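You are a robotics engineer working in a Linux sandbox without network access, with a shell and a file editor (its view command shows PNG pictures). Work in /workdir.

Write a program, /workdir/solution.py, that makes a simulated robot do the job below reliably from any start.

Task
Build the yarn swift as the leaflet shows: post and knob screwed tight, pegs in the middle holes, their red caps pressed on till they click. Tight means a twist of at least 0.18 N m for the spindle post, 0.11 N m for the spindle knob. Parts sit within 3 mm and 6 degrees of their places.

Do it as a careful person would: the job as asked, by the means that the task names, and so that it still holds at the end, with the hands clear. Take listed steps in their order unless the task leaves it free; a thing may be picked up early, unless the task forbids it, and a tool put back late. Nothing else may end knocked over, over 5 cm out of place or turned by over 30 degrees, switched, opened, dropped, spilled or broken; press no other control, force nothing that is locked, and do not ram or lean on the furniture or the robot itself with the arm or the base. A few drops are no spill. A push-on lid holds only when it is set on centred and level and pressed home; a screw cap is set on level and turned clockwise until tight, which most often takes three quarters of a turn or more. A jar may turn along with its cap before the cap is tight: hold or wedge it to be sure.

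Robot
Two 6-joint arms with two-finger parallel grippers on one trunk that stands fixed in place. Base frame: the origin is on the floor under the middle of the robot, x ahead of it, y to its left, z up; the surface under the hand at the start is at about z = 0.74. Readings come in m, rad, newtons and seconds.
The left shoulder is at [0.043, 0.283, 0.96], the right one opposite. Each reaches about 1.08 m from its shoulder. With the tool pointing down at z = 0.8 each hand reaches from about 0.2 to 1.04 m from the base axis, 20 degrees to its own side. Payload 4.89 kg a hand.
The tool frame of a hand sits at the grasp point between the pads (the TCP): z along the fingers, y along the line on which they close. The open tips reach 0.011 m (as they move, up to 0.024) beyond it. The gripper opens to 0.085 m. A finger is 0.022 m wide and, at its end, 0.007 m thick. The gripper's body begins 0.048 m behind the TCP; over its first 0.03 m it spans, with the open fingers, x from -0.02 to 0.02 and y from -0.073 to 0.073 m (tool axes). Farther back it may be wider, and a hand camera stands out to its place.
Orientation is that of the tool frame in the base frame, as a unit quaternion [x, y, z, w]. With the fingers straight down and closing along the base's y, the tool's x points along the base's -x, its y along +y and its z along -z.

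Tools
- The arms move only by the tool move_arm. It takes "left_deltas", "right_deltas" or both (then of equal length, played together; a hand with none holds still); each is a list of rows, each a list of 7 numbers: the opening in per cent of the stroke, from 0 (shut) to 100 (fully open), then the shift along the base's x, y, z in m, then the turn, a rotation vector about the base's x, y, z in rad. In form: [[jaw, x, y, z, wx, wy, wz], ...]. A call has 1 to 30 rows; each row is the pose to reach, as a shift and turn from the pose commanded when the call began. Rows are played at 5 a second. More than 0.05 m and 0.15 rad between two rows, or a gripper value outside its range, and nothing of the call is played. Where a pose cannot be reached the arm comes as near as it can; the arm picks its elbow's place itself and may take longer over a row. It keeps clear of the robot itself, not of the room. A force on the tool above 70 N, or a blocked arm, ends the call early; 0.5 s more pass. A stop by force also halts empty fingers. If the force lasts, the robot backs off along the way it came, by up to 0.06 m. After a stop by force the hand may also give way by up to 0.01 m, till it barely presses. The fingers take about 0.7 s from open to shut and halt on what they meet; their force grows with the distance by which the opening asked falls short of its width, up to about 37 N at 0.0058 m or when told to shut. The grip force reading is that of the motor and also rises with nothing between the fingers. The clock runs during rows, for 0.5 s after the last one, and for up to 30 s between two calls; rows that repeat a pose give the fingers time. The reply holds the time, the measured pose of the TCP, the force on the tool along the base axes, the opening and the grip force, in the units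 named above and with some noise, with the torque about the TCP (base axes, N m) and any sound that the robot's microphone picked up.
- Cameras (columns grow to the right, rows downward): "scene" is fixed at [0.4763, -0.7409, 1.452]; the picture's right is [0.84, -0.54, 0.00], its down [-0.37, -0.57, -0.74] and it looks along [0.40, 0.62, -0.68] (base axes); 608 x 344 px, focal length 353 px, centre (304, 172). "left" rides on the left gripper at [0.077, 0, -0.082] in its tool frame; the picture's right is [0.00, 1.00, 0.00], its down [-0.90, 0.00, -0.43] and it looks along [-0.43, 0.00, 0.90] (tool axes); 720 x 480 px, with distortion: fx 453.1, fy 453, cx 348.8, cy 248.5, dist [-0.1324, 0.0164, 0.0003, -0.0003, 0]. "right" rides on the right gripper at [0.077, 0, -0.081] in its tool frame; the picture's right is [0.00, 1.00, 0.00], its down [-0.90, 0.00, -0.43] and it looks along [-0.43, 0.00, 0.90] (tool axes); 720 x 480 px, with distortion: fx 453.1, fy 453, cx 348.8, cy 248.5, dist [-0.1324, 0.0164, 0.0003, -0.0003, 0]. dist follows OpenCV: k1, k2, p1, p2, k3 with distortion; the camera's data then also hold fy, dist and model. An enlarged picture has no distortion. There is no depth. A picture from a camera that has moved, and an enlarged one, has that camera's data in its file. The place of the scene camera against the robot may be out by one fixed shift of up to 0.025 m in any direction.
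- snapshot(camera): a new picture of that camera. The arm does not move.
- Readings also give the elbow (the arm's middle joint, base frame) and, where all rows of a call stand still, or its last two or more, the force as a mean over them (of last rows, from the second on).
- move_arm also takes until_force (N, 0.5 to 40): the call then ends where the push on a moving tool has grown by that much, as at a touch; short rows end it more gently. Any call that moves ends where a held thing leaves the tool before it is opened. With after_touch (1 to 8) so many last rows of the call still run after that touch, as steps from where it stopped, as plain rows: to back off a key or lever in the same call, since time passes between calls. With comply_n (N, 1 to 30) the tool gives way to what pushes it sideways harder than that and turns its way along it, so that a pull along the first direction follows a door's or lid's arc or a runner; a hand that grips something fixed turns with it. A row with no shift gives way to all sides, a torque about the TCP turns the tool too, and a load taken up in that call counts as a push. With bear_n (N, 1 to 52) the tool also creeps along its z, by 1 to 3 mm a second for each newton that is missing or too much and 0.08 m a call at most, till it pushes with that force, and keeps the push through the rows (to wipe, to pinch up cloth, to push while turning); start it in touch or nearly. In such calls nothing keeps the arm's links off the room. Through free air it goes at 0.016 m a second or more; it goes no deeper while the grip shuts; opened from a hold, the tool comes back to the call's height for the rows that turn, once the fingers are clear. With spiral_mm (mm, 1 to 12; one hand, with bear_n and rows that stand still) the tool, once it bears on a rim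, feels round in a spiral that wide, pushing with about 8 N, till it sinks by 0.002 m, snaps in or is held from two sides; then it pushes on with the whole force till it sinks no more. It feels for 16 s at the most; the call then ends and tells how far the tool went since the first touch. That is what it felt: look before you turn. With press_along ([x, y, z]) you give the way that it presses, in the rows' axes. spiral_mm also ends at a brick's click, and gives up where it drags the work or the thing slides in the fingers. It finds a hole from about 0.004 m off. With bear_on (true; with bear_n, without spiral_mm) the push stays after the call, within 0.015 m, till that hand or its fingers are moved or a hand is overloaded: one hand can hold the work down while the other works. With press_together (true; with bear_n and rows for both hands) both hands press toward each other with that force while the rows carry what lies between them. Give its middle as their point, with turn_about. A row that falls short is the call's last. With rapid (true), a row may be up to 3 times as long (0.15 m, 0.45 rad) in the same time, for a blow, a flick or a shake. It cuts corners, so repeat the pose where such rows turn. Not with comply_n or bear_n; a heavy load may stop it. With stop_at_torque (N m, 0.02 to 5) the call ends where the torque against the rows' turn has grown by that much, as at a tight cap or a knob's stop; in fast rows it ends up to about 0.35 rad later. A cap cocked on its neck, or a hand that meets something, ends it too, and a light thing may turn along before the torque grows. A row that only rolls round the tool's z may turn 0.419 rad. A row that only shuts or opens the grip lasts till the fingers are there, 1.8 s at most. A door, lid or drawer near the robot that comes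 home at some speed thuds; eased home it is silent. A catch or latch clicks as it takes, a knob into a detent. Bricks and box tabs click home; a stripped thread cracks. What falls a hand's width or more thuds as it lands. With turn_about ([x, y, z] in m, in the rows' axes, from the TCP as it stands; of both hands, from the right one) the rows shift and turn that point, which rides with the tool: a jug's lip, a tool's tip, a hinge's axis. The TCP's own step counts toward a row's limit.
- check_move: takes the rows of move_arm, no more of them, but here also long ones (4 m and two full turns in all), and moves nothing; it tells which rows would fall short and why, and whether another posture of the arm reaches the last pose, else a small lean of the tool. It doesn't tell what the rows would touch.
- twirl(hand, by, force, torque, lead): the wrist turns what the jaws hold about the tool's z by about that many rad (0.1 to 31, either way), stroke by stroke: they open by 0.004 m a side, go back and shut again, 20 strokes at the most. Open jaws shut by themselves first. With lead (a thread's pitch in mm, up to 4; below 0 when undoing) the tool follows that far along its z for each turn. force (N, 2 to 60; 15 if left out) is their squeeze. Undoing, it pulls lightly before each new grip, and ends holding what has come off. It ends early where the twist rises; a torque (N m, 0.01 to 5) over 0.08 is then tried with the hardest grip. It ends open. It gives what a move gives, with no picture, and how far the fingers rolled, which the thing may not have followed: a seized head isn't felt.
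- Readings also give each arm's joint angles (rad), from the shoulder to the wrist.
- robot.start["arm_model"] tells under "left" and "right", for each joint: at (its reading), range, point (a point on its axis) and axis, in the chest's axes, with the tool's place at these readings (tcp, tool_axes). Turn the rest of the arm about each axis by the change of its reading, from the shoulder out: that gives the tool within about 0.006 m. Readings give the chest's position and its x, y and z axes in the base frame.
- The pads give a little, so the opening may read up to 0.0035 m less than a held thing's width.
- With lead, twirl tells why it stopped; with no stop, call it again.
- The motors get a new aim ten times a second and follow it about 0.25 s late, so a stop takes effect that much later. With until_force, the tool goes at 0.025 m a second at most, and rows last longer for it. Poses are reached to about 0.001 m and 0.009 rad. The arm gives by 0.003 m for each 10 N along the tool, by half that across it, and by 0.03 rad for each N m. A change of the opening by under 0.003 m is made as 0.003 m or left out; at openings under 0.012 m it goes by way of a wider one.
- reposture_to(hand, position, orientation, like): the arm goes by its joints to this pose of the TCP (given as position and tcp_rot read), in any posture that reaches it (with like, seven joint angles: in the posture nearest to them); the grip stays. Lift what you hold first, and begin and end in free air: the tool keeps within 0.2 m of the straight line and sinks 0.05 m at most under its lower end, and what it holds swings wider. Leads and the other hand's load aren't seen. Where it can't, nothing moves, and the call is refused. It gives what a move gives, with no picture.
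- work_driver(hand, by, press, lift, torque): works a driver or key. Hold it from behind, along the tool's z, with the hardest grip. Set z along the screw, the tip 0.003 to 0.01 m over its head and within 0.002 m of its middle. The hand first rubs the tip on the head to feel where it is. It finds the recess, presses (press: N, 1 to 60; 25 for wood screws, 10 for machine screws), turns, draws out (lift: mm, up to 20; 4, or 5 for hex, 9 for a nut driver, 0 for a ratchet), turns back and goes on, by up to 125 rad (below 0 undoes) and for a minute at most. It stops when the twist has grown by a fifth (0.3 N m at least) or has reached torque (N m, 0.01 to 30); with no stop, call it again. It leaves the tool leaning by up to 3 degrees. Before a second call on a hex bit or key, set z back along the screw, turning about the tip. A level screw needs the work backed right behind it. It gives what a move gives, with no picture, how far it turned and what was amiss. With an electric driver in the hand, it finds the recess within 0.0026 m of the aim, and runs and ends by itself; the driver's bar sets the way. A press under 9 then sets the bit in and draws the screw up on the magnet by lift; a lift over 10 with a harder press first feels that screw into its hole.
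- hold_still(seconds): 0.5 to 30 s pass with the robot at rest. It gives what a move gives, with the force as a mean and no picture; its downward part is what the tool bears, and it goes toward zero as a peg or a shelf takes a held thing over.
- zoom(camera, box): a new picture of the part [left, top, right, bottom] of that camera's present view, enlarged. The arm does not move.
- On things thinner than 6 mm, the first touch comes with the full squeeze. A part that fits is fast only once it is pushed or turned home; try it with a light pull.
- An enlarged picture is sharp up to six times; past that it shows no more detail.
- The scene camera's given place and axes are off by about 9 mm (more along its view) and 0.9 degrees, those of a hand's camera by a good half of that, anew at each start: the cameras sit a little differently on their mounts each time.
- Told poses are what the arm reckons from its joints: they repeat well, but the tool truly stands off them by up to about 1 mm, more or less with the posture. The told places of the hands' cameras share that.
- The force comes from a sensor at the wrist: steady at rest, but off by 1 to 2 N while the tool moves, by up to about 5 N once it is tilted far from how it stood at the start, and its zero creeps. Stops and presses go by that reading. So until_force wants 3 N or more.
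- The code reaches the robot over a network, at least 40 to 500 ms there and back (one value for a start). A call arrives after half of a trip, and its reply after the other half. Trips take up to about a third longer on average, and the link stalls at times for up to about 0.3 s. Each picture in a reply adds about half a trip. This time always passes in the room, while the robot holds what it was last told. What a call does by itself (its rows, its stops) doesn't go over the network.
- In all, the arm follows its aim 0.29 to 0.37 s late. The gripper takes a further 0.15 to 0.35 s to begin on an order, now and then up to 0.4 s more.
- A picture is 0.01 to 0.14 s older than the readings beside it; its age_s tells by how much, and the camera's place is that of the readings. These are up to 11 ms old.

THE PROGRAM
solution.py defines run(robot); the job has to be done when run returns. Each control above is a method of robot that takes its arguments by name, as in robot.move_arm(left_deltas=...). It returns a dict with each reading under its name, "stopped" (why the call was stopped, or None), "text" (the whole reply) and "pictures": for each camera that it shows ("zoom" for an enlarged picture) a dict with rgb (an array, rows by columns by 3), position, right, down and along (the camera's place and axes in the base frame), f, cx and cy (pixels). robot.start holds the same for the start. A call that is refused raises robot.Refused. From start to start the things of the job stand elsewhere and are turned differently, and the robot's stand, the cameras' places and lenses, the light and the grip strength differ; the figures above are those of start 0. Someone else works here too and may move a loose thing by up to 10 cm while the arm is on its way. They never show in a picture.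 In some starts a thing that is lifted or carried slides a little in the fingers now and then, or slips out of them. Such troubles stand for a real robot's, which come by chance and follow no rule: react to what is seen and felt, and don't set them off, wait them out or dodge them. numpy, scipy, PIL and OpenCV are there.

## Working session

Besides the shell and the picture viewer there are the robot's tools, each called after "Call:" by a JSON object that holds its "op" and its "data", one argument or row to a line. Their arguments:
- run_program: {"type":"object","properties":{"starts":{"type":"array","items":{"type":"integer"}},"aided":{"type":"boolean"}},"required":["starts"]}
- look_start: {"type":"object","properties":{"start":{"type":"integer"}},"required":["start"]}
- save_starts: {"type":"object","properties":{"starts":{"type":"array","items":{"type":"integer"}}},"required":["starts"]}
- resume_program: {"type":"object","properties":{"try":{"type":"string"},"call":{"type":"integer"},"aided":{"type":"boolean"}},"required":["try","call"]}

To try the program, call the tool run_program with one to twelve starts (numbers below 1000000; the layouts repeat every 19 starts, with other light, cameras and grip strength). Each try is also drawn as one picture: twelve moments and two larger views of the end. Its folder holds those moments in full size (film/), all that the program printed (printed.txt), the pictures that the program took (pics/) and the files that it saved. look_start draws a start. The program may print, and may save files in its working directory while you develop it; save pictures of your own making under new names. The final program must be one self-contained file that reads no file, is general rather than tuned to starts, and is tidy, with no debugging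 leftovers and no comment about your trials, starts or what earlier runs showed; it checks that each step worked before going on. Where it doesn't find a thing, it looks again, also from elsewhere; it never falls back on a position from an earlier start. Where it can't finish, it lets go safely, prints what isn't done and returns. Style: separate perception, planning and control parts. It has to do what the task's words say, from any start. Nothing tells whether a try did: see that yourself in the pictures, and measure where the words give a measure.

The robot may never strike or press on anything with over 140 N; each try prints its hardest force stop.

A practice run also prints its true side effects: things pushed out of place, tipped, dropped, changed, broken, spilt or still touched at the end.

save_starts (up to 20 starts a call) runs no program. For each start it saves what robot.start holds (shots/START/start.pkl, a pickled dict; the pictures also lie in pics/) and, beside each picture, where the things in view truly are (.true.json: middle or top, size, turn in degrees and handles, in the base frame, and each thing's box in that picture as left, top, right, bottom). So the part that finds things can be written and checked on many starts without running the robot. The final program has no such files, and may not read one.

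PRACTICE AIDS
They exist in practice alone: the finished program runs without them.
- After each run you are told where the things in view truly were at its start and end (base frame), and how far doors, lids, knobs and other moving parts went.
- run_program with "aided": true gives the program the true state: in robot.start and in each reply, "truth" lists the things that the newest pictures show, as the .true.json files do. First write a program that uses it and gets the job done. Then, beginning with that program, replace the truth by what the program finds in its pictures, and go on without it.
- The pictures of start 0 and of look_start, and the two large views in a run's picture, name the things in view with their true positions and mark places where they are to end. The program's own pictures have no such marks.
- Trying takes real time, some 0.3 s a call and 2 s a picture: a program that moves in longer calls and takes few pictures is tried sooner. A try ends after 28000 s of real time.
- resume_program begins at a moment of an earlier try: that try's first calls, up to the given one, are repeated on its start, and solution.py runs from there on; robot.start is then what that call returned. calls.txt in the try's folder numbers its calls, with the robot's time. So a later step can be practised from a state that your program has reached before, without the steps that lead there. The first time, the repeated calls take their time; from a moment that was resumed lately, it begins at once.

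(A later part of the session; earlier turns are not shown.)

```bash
            if support > 0.5:
                hand.mount = mount
                return found
        raise Trouble(f"the {hand.side} camera could not be calibrated")

    def first_look(self):
        """Find the washers, calibrate the cameras on them, and then find everything else."""
        views, washers = {side: [] for side in self.hands}, []
        for stops in SURVEY_ROUNDS:
            for side, hand in self.hands.items():
                views[side] += self.wide_views(hand, stops)
            every = views["left"] + views["right"]
            if not washers and len(found := find_washers(every)) == 2:
                self.scene.leaflet, washers = find_leaflet(every), found
                for side in ("right", "left"):
                    washers = self.calibrate(self.hands[side], washers)
                    for view in views[side]:
                        view.mount_on(self.hands[side].mount)
            if washers:
                find_fixtures(self.scene, every, washers)
                find_lost(self.scene, every)
                if not self.scene.in_state("lost"):
                    return
        raise Trouble("not found: " + ", ".join(part.kind for part in self.scene.in_state("lost")))

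    def survey(self):
        """Look over the whole table again, and from further places where something is missing."""
        views = []
        for stops in SURVEY_ROUNDS:
            for hand in self.hands.values():
                views += self.wide_views(hand, stops)
                hand.sounds = ""
            update_scene(self.scene, views)
            note("survey lost", [p.kind for p in self.scene.in_state("lost")])
            if not self.scene.in_state("lost"):
                return

    def check_load(self, hand):
        frame = locate_load(hand.views_of(hand.load), hand.load, hand.tool, hand.pads)
        if frame is None:
            raise Trouble(f"the {hand.load.kind} does not sit right between the fingers")
        hand.hold_at(frame)


class Builder(Workshop):
    """Carries out the planner's moves until the swift stands."""

    # Taking and leaving parts

    def grip(self, hand, move):
        """Go over a part, look where it is exactly, come down and shut the fingers on it."""
        part, grasp = move.part, move.grasp
        note("PICK", part.kind, "seat" if move.seat else "by", hand.side, grasp.cost, move.cost, part.frame[:3, 3], hand.arm.posture(grasp.at(part.frame)))
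        self.travel(hand, hover_over(hand.arm, grasp.at(part.frame), HOVER), grasp.opening)
        frame = locate_part(self.scene, hand.views_of(part), part)
        if frame is None:
            raise Trouble(f"the {part.kind} is not where it was")
        part.frame, tool = frame, grasp.at(frame)
        hand.slide(hover_over(hand.arm, tool, 0.05))
        stopped = hand.slide(tool, 5 * MM, until_force=6)
        note(" down", stopped, (hand.tool - tool)[:3, 3] * 1000)
        if stopped and hand.tool[2, 3] > tool[2, 3] + 2 * MM or not hand.grip(grasp.width):
            hand.set_jaws(grasp.opening)
            raise Trouble(f"the {part.kind} could not be gripped")
        note(" closed", hand.width * 1000, hand.force)

    def leave(self, hand, frame):
        hand.let_go(frame)
        hand.rise()
        hand.refine_aim()

    def drag(self, hand, move):
        """Pull a bar over the table, or turn the swift's arms."""
        error = move.part.frame @ inverse(move.drag[0])
        tools = drag_tools(move.grasp, [error @ frame for frame in move.drag])
        stopped = hand.play(tools[1:] + tools[-1:], until_force=15)
        note(" dragged", stopped, hand.force)
        if move.seat is None:
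            move.part.frame = error @ move.goal
        else:
            self.scene.move_swift(self.scene.base, error @ move.goal @ inverse(move.seat.place))
        hand.set_jaws(move.grasp.width + RELEASE_PLAY)
        if stopped:
            raise Trouble(f"the {move.part.kind} met something")
        hand.rise()

    def set_down(self, hand, goal, sure=True):
        """Put the load on the table or into its rack; when not sure, leave it wherever it touches."""
        kind = hand.load.kind
        self.travel(hand, hover_over(hand.arm, goal @ hand.grasp.tool, 0.045))
        if sure:
            self.check_load(hand)
        short = hand.lower(goal, 0.035, -3 * MM)
        if kind == "peg" and short > 3 * MM:
            short = hand.feel_for_hole(goal)
        if short > 4 * MM and sure:
            raise Trouble(f"something is in the way of the {kind}")
        self.leave(hand, shifted(goal, (hand.load.frame - goal)[:3, 3] * (1, 1, 0)))

    # Putting parts into the swift

    def bring(self, hand, seat, twin):
        """Take the load over its seat and look at both; give the pose that it has to take."""
        scene, room = self.scene, self.planner.room()
        over = shifted(scene.place_of(seat) @ twin @ hand.grasp.tool, UP * (seat.entry + 0.02))
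        asides = [(0, 0.06, 0), (0, -0.06, 0)] if seat.kind in BARS else [(-0.03, 0, 0), (-0.015, 0, 0)]
        looks = [shifted(over, over[:3, :3] @ aside * (1, 1, 0)) for aside in asides]
        self.travel(hand, next((look for look in looks if room.gap_along(hand.arm, [look, over], hand.carried()) > 5 * MM), over))
        self.check_load(hand)
        refit_swift(scene, [hand.snapshot()], hand.load.solids())
        view = hand.close_up(mouth_of(scene, seat), 0.035 if seat.kind == "upper base" else 0.02)
        place = locate_seat(scene, view, seat, hand.load.solids())
        if place is None:
            raise Trouble(f"the seat of the {seat.kind} is not where it was")
        tool = place @ twin @ hand.grasp.tool
        askew = seat.kind in TWISTS and (flat_distance(tool, place) > 2.5 * MM or tool[2, 2] > -0.999)
        if askew or room.gap_along(hand.arm, [shifted(tool, UP * 6 * MM)], hand_spheres(round(hand.width, 3))) < 0:
            raise Trouble(f"the {seat.kind} has to be gripped anew")
        hand.slide(shifted(tool, UP * (seat.entry + 0.02)))
        return place @ twin

    def insert(self, hand, move):
        """Lower the load into its seat, looking again where it misses; give its goal and its height over that."""
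        seat = move.seat
        twin = pose(rotation=(inverse(self.scene.place_of(seat)) @ move.goal)[:3, :3])
        end, found = LOWERING.get(seat.kind, (-3 * MM, 2 * MM))
        for _ in range(3):
            goal = self.bring(hand, seat, twin)
            short = hand.lower(goal, seat.entry + 5 * MM, end)
            for _ in range(0 if seat.kind in ("peg", "cap") else 2):
                short = hand.feel_for_hole(goal) if short > found else short
            if seat.kind not in ("peg", "cap") and short < seat.entry:
                shift = (hand.load.frame - goal)[:3, 3] * (1, 1, 0)
                self.scene.move_swift(shifted(self.scene.base, shift), shifted(self.scene.rotor, shift))
            if short < found:
                return goal, short
            hand.rise(seat.entry + 0.02 - short, 3 * MM)
        raise Trouble(f"the {seat.kind} does not go into its seat")

    def screw_on(self, hand, seat, short):
        part, hand.load = hand.load, None
        part.settle(shifted(self.scene.place_of(seat), UP * short))
        try:
            hand.screw(short, TWISTS[part.kind])
        finally:
            hand.set_jaws(hand.grasp.width + RELEASE_PLAY)
        hand.rise()

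    def snap_on(self, hand, goal):
        """Press a cap home: between the fingers as far as they hold it, and then with their tips from above.

        The swift's arms rock under the push, so the hand eases back before it lets go.
        """
        level = goal @ hand.grasp.tool
        hand.press_till_snap(16)
        hand.slide(level, 1.5 * MM)
        self.leave(hand, goal)
        if "snap" not in hand.sounds:
            hand.set_jaws(0.0)
            on_top = pose(to_world(goal, (0, 0, CAP_HEIGHT)) - level[:3, 2] * finger_reach(0.0), level[:3, :3])
            hand.slide(shifted(on_top, UP * 6 * MM))
            hand.slide(shifted(on_top, -UP * 13 * MM), 2 * MM, until_force=4)
            hand.press_till_snap(42)
            hand.slide(shifted(on_top, UP * 4 * MM), 1.5 * MM)
            hand.rise(0.03)
            hand.set_jaws(hand.grasp.width + RELEASE_PLAY)
        if "snap" not in hand.sounds:
            raise Trouble("a cap does not click")

    def fit(self, hand, move):
        """Build the load into the swift and look that it sits there."""
        part, seat = move.part, move.seat
        hand.sounds = ""
        if seat.kind == "lower base":
            self.set_down(hand, move.goal)
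            self.scene.move_swift(part.frame, part.frame)
        else:
            goal, short = self.insert(hand, move)
            if seat.kind in TWISTS:
                self.screw_on(hand, seat, short)
            elif seat.kind == "cap":
                self.snap_on(hand, goal)
            else:
                self.leave(hand, goal)
        self.scene.fill(seat, part)
        frame = locate_part(self.scene, hand.views_of(part), part)
        if frame is None or flat_distance(frame, part.frame) > 5 * MM:
            raise Trouble(f"the {part.kind} is not seen in its seat")

    # The course of the job

    def advance(self):
        move = self.planner.next_move()
        hand = self.hands[move.arm.side]
        self.grip(hand, move)
        if move.drag:
            self.drag(hand, move)
            return
        hand.take_on(move.part, move.grasp)
        hand.rise()
        self.check_load(hand)
        if move.seat is None:
            self.set_down(hand, move.goal)
        else:
            self.fit(hand, move)
        if "thud" in hand.sounds:
            raise Trouble("something fell")

    def empty_hands(self):
        """Draw the hands up out of the work and put back what they hold."""
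        for hand in self.hands.values():
            if hand.tool[2, 3] < TABLE_Z + 0.25:
                hand.rise(step=6 * MM)
            if hand.load is not None:
                move = self.planner.put_back(hand.arm, hand.load, hand.grasp)
                self.set_down(hand, hand.load.origin if move is None else move.goal, sure=False)

    def build(self):
        """Work through the leaflet; after any trouble, and once at the end, look at everything anew."""
        unsure, checked, troubles = False, False, 0
        for _ in range(120):
            try:
                if unsure:
                    self.empty_hands()
                    self.survey()
                    unsure, checked = False, True
                elif self.scene.open_seats():
                    checked = False
                    self.advance()
                elif checked:
                    return
                else:
                    unsure = True
            except Trouble as trouble:
                print("Looking again:", trouble)
                note("TROUBLE", trouble)
                unsure, troubles = True, troubles + 1
                if troubles > MOST_TROUBLES:
                    break
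            save_state(self)
        raise Trouble("the job does not get on")

    def stand_clear(self):
        self.empty_hands()
        for hand in self.hands.values():
            self.park(hand)


def run(robot):
    builder = Builder(robot)
    try:
        builder.first_look()
        builder.scene.move_swift(*[builder.planner.choose_site()] * 2)
        builder.build()
        print("The swift is built.")
    except Trouble as trouble:
        missing = [seat.kind for seat in builder.scene.seats if seat.part is None]
        print(f"Stopped, as {trouble}. Not in place: {', '.join(missing)}.")
    try:
        builder.stand_clear()
    except Trouble as trouble:
        print(f"The hands could not be parked, as {trouble}.")
EOF
python3 - <<'EOF'
s=open('/workdir/src/a_model.py').read()
s=s.replace("HOLDER_SEAT = 0.015\n","HOLDER_SEAT, CAP_HEIGHT = 0.015, 0.0215\n")
open('/workdir/src/a_model.py','w').write(s)
EOF
cat > exp/note.py <<'EOF'

import pickle, base64, traceback, time, zlib
np.set_printoptions(suppress=True,precision=2,linewidth=200)
class Spy:
    calls=0; t=0
    def __init__(self,robot): self._r=robot; self.start=robot.start; self.Refused=robot.Refused
    def __getattr__(self,name):
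        f=getattr(self._r,name)
        def g(**k):
            r=f(**k); Spy.calls+=1; Spy.t=r.get('time_s',Spy.t)
            if r.get('heard'): note('  HEARD',r['heard'])
            if r.get('stopped') and not ({'until_force','bear_n'}&set(k)): note('  STOPPED',r['stopped'])
            return r
        return g
def note(*a):
    with open('log.txt','a') as f: print(Spy.calls,*[round(float(x),3) if isinstance(x,(float,np.floating)) else x for x in a],file=f)
def save_state(w):
    c=w.scene
    st=dict(calls=Spy.calls,parts=[(p.frame,p.state,p.origin) for p in c.parts],seats=[None if s.part is None else c.parts.index(s.part) for s in c.seats],
      leaf=None if c.leaflet is None else (c.leaflet.frame,c.leaflet.half),
      plain={k:v for k,v in vars(c).items() if isinstance(v,(np.ndarray,float,int,bool,str,type(None)))},
      hands={s:dict(mount=h.mount,aim=h.aim,opening=h.opening,aim_readings=h.aim_readings,first_tool=h.first_tool,
         first_picture={k:(v if k!='rgb' else np.zeros_like(v)) for k,v in h.first_picture.items()},
         load=None if h.load is None else c.parts.index(h.load),grasp=None if h.grasp is None else dict(vars(h.grasp))) for s,h in w.hands.items()})
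    open(f'state_{Spy.calls}.z','wb').write(zlib.compress(pickle.dumps(st))); note('STATE',round(Spy.t))
def load_state(robot,blob):
    st=pickle.loads(zlib.decompress(base64.b64decode(blob))); robot.start.setdefault('pictures',{})
    for s in st['hands']: robot.start['pictures'][s]=st['hands'][s]['first_picture']
    w=Builder(robot); c=w.scene; Spy.calls=st['calls']; vars(c).update(st['plain'])
    for p,(f,s,o) in zip(c.parts,st['parts']): p.frame,p.state,p.origin=f,s,o
    for s,i in zip(c.seats,st['seats']): s.part=None if i is None else c.parts[i]
    c.leaflet=None if st['leaf'] is None else Solid(*st['leaf'])
    for s,d in st['hands'].items():
        h=w.hands[s]; vars(h).update(d); h.load=None if d['load'] is None else c.parts[d['load']]; h.grasp=None if d['grasp'] is None else Grasp(**d['grasp'])
    return w
def begin(robot):
    robot=Spy(robot)
    if 'BLOB' in globals(): return load_state(robot,BLOB)
    w=Builder(robot); w.first_look(); w.scene.move_swift(*[w.planner.choose_site()]*2); note('site',w.scene.base[:2,3],yaw_of(w.scene.base)); save_state(w); return w
EOF
cat > exp/go.py <<'EOF'
MOST_TROUBLES=5
def run(robot):
    try:
        w=begin(robot)
        try: w.build(); note('BUILT'); print('BUILT')
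        except Trouble as e: note('GAVE UP',e)
        w.stand_clear()
    except Exception: note('CRASH',traceback.format_exc()); print(traceback.format_exc()[-600:])
EOF
./build.sh exp/note.py exp/go.py; python3 -m pyflakes solution.py 2>/dev/null | head
```

```text
(no output)
```

Call:
{"op": "run_program", "data": {
  "starts": [1,2],
  "aided": true
}}

```text
start 1: the program ran to its end; ended at 1580 s after 681 calls; force stops 0; side effects: none; picture: runs/029_start1/film.png
truly, at the start (base frame, m): 
truly, at the end (base frame, m): studded foot bar middle [0.734, -0.121, 0.756], turned -174.0 degrees; cross foot bar middle [0.734, -0.121, 0.751], turned 96.0 degrees; nylon ring middle [0.735, -0.121, 0.81], turned -115.0 degrees; swift arm middle [0.735, -0.121, 0.824], turned 90.0 degrees; swift arm middle [0.735, -0.12, 0.824], turned 0.0 degrees; brass washer middle [0.735, -0.121, 0.834], turned -121.0 degrees; yarn peg middle [0.875, -0.121, 0.866], turned -30.0 degrees; yarn peg middle [0.735, 0.019, 0.866], turned -61.0 degrees; yarn peg middle [0.734, -0.26, 0.866], turned -91.0 degrees; yarn peg middle [0.595, -0.12, 0.866], turned -74.0 degrees; spindle post middle [0.734, -0.121, 0.804], turned -7.0 degrees; spindle knob middle [0.734, -0.121, 0.849], turned -8.0 degrees; peg cap middle [0.645, -0.349, 0.75], turned -135.0 degrees; peg cap middle [0.937, -0.178, 0.75], turned -62.0 degrees; peg cap middle [0.649, -0.301, 0.75], turned -154.0 degrees; peg cap middle [0.595, -0.119, 0.918], turned -138.0 degrees
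Looking again: the cap left the right hand
Looking again: the seat of the peg is not where it was
Looking again: the cap left the right hand
Looking again: there is no way to take the peg
Looking again: there is no way to take the peg
Looking again: there is no way to take the peg

start 2: the program ran to its end; ended at 1360 s after 593 calls; force stops 0; side effects: none; picture: runs/029_start2/film.png
truly, at the start (base frame, m): 
truly, at the end (base frame, m): studded foot bar middle [0.732, -0.079, 0.756], turned -131.0 degrees; cross foot bar middle [0.732, -0.078, 0.751], turned 140.0 degrees; swift arm middle [0.732, -0.079, 0.824], turned 48.0 degrees; swift arm middle [0.732, -0.079, 0.824], turned -43.0 degrees; brass washer middle [0.732, -0.079, 0.834], turned -120.0 degrees; yarn peg middle [0.724, -0.329, 0.761], turned -107.0 degrees; yarn peg middle [0.638, -0.182, 0.866], turned -72.0 degrees; yarn peg middle [0.835, -0.174, 0.865], turned -88.0 degrees; yarn peg middle [0.63, 0.017, 0.867], turned -46.0 degrees; spindle post middle [0.732, -0.079, 0.804], turned 143.0 degrees; spindle knob middle [0.732, -0.079, 0.849], turned 15.0 degrees; peg cap middle [0.711, -0.242, 0.75], turned -144.0 degrees; peg cap middle [0.823, -0.216, 0.75], turned 158.0 degrees; peg cap middle [0.909, -0.267, 0.75], turned -52.0 degrees; peg cap middle [0.946, -0.126, 0.75], turned -166.0 degrees
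Looking again: the lower base left the right hand
Looking again: the lower base is not where it was
Looking again: the seat of the peg is not where it was
Looking again: the peg has to be gripped anew
Looking again: there is no way to take the peg
Looking again: there is no way to take the peg
```

```bash
cd /workdir
for s in 1 2; do echo == $s; grep -E "PICK|TROUBLE|SLID|HEARD|STOPPED|SPIRAL|small|survey|CRASH|GAVE" runs/029_start$s/log.txt | cut -c1-170; done
```

```text
== 1
52  small cap 0.834 [ 0.94 -0.18  0.74] 1.0 0.786
52  small cap 0.812 [ 0.96 -0.09  0.74] 1.0 0.7
52  small cap 0.795 [ 0.86 -0.24  0.74] 1.0 0.648
52  small cap 0.689 [ 0.66 -0.28  0.74] 1.0 0.786
52  small knob 0.84 [0.73 0.25 0.74] 1.0 0.573
52  small spacer 0.906 [0.92 0.02 0.74] 1.0 0.525
52  small post 0.693 [0.83 0.17 0.75] 0.0 0.45
52 PICK upper base by right 0.0 1.238 [ 0.78 -0.05  0.74] [ 0.31  0.99  1.08  0.    0.   -0.93]
63    SLID [ 0.11  1.94  0.09 -0.19  2.71 -0.01] 0.975 118
67    SLID [-0.72 -0.28  4.59  0.    4.13 -0.52] 1.0 122
71 PICK lower base seat right 0.0 0.25 [0.65 0.17 0.74] [ 0.62  1.04  0.96  0.    0.   -0.86]
81    SLID [-0.59  2.01  0.71 -0.15 -5.88 -1.09] 0.858 268
90 PICK upper base seat right 0.66 0.817 [ 0.84 -0.57  0.74] [-0.33  1.09  0.86  0.    0.   -0.33]
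100    SLID [ 1.07  1.27 -0.29  0.21  8.26 -8.16] 0.993 135
110  SPIRAL [ 1.3   3.6  -2.91] [-1.6 -1.4  7.1] [0.24 0.07 0.1 ]
114 PICK post by left 0.0 0.485 [0.83 0.17 0.75] [-0.22  0.96  1.65  0.77  0.23 -0.23]
122    SLID [-0.5  -0.29  2.83  0.02 10.09  7.15] 0.876 161
125    SLID [-0.95  0.42  3.65 -0.1  30.04  4.96] 0.841 164
129 PICK post seat left 0.0 0.022 [0.81 0.15 0.74] [-0.18  0.94  1.12  0.    0.    0.08]
144  SPIRAL [0.3  0.24 4.8 ] [ 2.4 -0.7  7.9] [0.11 0.1  0.04]
220 PICK washer seat left 0.0 0.83 [0.8  0.26 0.75] [-0.04  0.85  1.31  0.    0.   -0.04]
238 PICK spacer seat left 0.6 1.033 [0.92 0.02 0.74] [-0.29  1.24  0.68  0.3   0.01 -0.03]
255 PICK cap by right 0.0 0.489 [ 0.66 -0.28  0.74] [ 0.01  0.62  1.82  0.    0.   -0.51]
264    SLID [-0.45  1.69  0.27 -0.   -0.    0.  ] 1.0 45
265   STOPPED stopped in row 9 (right hand): the held thing left the tool; the commanded pose is now the measured one
265 TROUBLE the cap left the right hand
286  small cap 0.718 [ 0.67 -0.34  0.74] 1.0 1.0
286 survey lost []
286 PICK cap by right 0.6 1.301 [ 0.96 -0.09  0.74] [ 0.2   1.27  0.6   0.3   0.02 -0.06]
293    SLID [-0.4   2.12  0.29  0.    0.   -0.86] 1.0 52
299 PICK lower arm seat left 0.856 1.052 [0.94 0.45 0.74] [0.2  1.06 0.94 0.   0.   0.29]
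315    SLID [-1.27  0.34 -0.41 -0.    1.27  0.42] 0.95 161
321  SPIRAL [0.64 0.28 0.4 ] [-0.2 -0.3  0.5] [ 0.12 -0.03 -0.02]
325 PICK upper arm seat right 0.456 0.781 [ 0.82 -0.44  0.74] [-0.18  0.96  1.13  0.    0.   -0.41]
336    SLID [  0.01   1.24   4.18  -0.19 -80.77  -2.5 ] 0.993 142
349 PICK washer seat left 0.0 1.054 [0.86 0.26 0.75] [-0.04  0.99  1.05  0.    0.   -0.04]
366  SPIRAL [-1.35 -1.57  0.64] [ 4.1 -2.5  6.6] [ 0.09 -0.01 -0.02]
369 PICK knob seat left 0.0 0.311 [0.73 0.25 0.74] [-0.05  0.73  1.57  0.    0.   -0.05]
443 PICK peg seat right 0.0 0.016 [ 0.91 -0.33  0.76] [-0.05  1.04  0.83  0.    0.   -0.05]
452    SLID [  -3.83    1.41   12.31    0.35 -190.34    3.4 ] 0.656 122
456 TROUBLE the seat of the peg is not where it was
482 survey lost []
482 PICK peg seat right 0.0 0.014 [ 0.91 -0.33  0.76] [-0.05  1.04  0.83  0.    0.   -0.05]
489    SLID [ 0.25  1.38 -0.01  0.01  7.71 -0.36] 0.786 98
500 PICK peg seat right 0.0 0.016 [ 0.86 -0.33  0.76] [-0.06  0.9   1.09  0.    0.   -0.06]
507    SLID [  0.63   1.39  -1.11   0.   -52.3    0.49] 0.763 97
517 PICK peg seat right 0.0 0.025 [ 0.81 -0.33  0.76] [-0.06  0.79  1.31  0.    0.   -0.06]
524    SLID [  0.61   1.43  -1.08   0.02 -52.62   0.99] 0.784 97
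535 PICK peg seat right 0.0 0.884 [ 0.76 -0.33  0.76] [-0.07  0.69  1.5   0.    0.    0.72]
543    SLID [  -2.58    1.8    11.1     0.09 -227.4     0.77] 0.687 147
553 PICK cap seat left 0.0 0.33 [0.84 0.06 0.74] [-0.28  1.13  0.79  0.    0.   -0.01]
587   HEARD snap
591 PICK cap seat right 0.0 0.331 [ 0.86 -0.24  0.74] [0.06 1.01 1.02 0.   0.   0.06]
600    SLID [-0.38  1.88  0.14  0.    0.    0.  ] 1.0 45
601   STOPPED stopped in row 6 (right hand): the held thing left the tool; the commanded pose is now the measured one
601 TROUBLE the cap left the right hand
622  small cap 0.774 [ 0.65 -0.35  0.74] 1.0 0.914
622  small cap 0.755 [ 0.65 -0.3   0.74] 1.0 0.942
622  small peg 0.859 [ 1.11 -0.22  0.75] 0.0 0.407
622 survey lost []
622 TROUBLE there is no way to take the peg
640 survey lost []
640 TROUBLE there is no way to take the peg
658  small peg 0.84 [1.06 0.1  0.75] 0.0 0.332
658  small peg 0.85 [1.07 0.03 0.75] 0.0 0.282
658  small peg 0.857 [ 1.08 -0.02  0.75] 0.0 0.308
658 survey lost ['peg']
680  small peg 0.82 [ 0.77 -0.21  0.75] 0.0 0.337
680  small peg 0.793 [1.06 0.1  0.75] 0.0 0.305
680  small peg 0.827 [1.07 0.03 0.75] 0.0 0.241
680 survey lost ['peg']
680 TROUBLE there is no way to take the peg
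680 GAVE UP the job does not get on
== 2
52  small cap 0.769 [ 0.91 -0.27  0.74] 1.0 0.872
52  small cap 0.721 [ 0.95 -0.13  0.74] 1.0 0.958
52  small cap 0.692 [ 0.82 -0.22  0.74] 1.0 0.846
52  small cap 0.637 [ 0.71 -0.24  0.74] 1.0 0.824
52  small knob 0.9 [0.86 0.18 0.74] 1.0 0.947
52  small spacer 0.853 [ 0.95 -0.01  0.74] 1.0 0.926
52  small post 0.722 [0.68 0.24 0.75] 0.0 0.717
52 PICK upper base by right 0.0 1.182 [ 0.75 -0.08  0.74] [ 0.29  0.91  1.25  0.    0.   -1.31]
70 PICK lower base seat right 0.0 0.325 [ 0.84 -0.03  0.74] [ 0.3   1.16  0.72  0.    0.   -1.15]
78   STOPPED stopped in row 6 (right hand): the held thing left the tool; the commanded pose is now the measured one
78 TROUBLE the lower base left the right hand
99 survey lost []
99 PICK lower base seat right 0.0 0.347 [ 0.85 -0.04  0.74] [ 0.3   1.17  0.71  0.    0.   -1.12]
102 TROUBLE the lower base is not where it was
123 survey lost []
123 PICK lower base seat left 0.756 1.915 [0.9  0.03 0.74] [-0.21  1.35  0.34  0.   -0.15 -1.59]
134    SLID [-0.2  -1.57 -0.14  0.01  1.32 -0.99] 0.91 290
143 PICK upper base seat right 0.66 0.821 [ 0.81 -0.54  0.74] [-0.31  1.    1.05  0.    0.   -0.31]
158    SLID [ -0.42   0.59   2.45   0.13 -36.72   3.13] 0.912 125
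164  SPIRAL [-0.8   2.94 -1.84] [-1.8 -0.2  8.4] [-0.1   0.06 -0.14]
168 PICK post by left 0.0 0.452 [0.68 0.24 0.75] [-0.33  0.78  1.61 -0.09  0.59  1.41]
179    SLID [-0.33 -0.48  0.48  0.19 43.03 -7.61] 0.781 73
183 PICK post seat left 0.0 0.018 [0.69 0.24 0.74] [-0.07  0.65  1.67  0.    0.   -0.07]
265 PICK washer seat left 0.0 0.789 [0.8  0.26 0.76] [-0.04  0.86  1.3   0.    0.   -0.04]
283 PICK spacer seat right 0.6 1.45 [ 0.95 -0.01  0.74] [ 0.3   1.36  0.41  0.3  -0.01  0.04]
303 PICK lower arm seat left 0.456 0.987 [0.94 0.44 0.74] [ 0.2   1.1   0.85  0.    0.   -2.21]
314    SLID [ 0.71 -1.08 -2.2   0.    8.54 -0.25] 0.969 193
318    SLID [ -2.14  -0.2    3.53   0.02 -48.52   0.89] 0.964 195
327 PICK upper arm seat right 0.456 0.878 [ 0.81 -0.43  0.74] [-0.18  0.93  1.19  0.    0.   -0.25]
348  SPIRAL [-2.41  0.02 -0.4 ] [0.1 0.5 0.6] [-0.07  0.05 -0.01]
352 PICK washer seat left 0.0 0.921 [0.86 0.26 0.76] [-0.03  0.99  1.04  0.    0.   -0.03]
369  SPIRAL [ 2.2  -0.57  1.08] [1.9 0.5 5.9] [-0.03 -0.09 -0.02]
372 PICK knob seat left 0.0 0.206 [0.86 0.18 0.74] [-0.13  1.05  0.94  0.    0.    0.13]
444 PICK peg seat right 0.0 0.016 [ 0.91 -0.34  0.76] [-0.06  1.03  0.83  0.    0.   -0.06]
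457 TROUBLE the seat of the peg is not where it was
483 survey lost []
483 PICK peg seat right 0.0 0.024 [ 0.91 -0.34  0.76] [-0.06  1.03  0.84  0.    0.   -0.06]
501 PICK peg seat right 0.0 0.025 [ 0.86 -0.34  0.76] [-0.06  0.9   1.1   0.    0.   -0.06]
519 PICK peg seat right 0.0 0.028 [ 0.81 -0.34  0.76] [-0.07  0.79  1.31  0.    0.   -0.07]
536 PICK peg seat right 0.0 0.46 [ 0.76 -0.34  0.76] [-0.07  0.69  1.5   0.    0.   -0.07]
546    SLID [ -25.5     0.55   -6.26   -2.35 -353.89  -11.99] 0.701 67
548 TROUBLE the peg has to be gripped anew
574  small peg 0.87 [ 1.1  -0.24  0.75] 0.0 0.474
574 survey lost []
574 TROUBLE there is no way to take the peg
592 survey lost []
592 TROUBLE there is no way to take the peg
592 GAVE UP the job does not get on
```

```bash
cd /workdir && ls && wc -l src/*.py && cat build.sh res.sh
```

```text
build.sh
dev
exp
pics
res.sh
runs
shots
solution.py
src
src_v1
start0
tools.py
   346 src/a_model.py
   624 src/b_perception.py
   623 src/c_planning.py
   234 src/d_control.py
   335 src/e_job.py
  2162 total
#!/bin/bash
# build.sh [extra file]: concatenates src into solution.py; with an extra file, appends it (experiments)
cd /workdir; cat src/[a-e]_*.py $@ > solution.py; python3 -c "import ast;ast.parse(open('/workdir/solution.py').read())"
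#!/bin/bash
# res.sh runfolder call exp.py : builds a solution that resumes from a saved state
cd /workdir; echo "BLOB='$(base64 -w0 runs/$1/state_$2.z)'" > /tmp/blob.py; ./build.sh exp/note.py /tmp/blob.py ${3:-exp/go.py}
```

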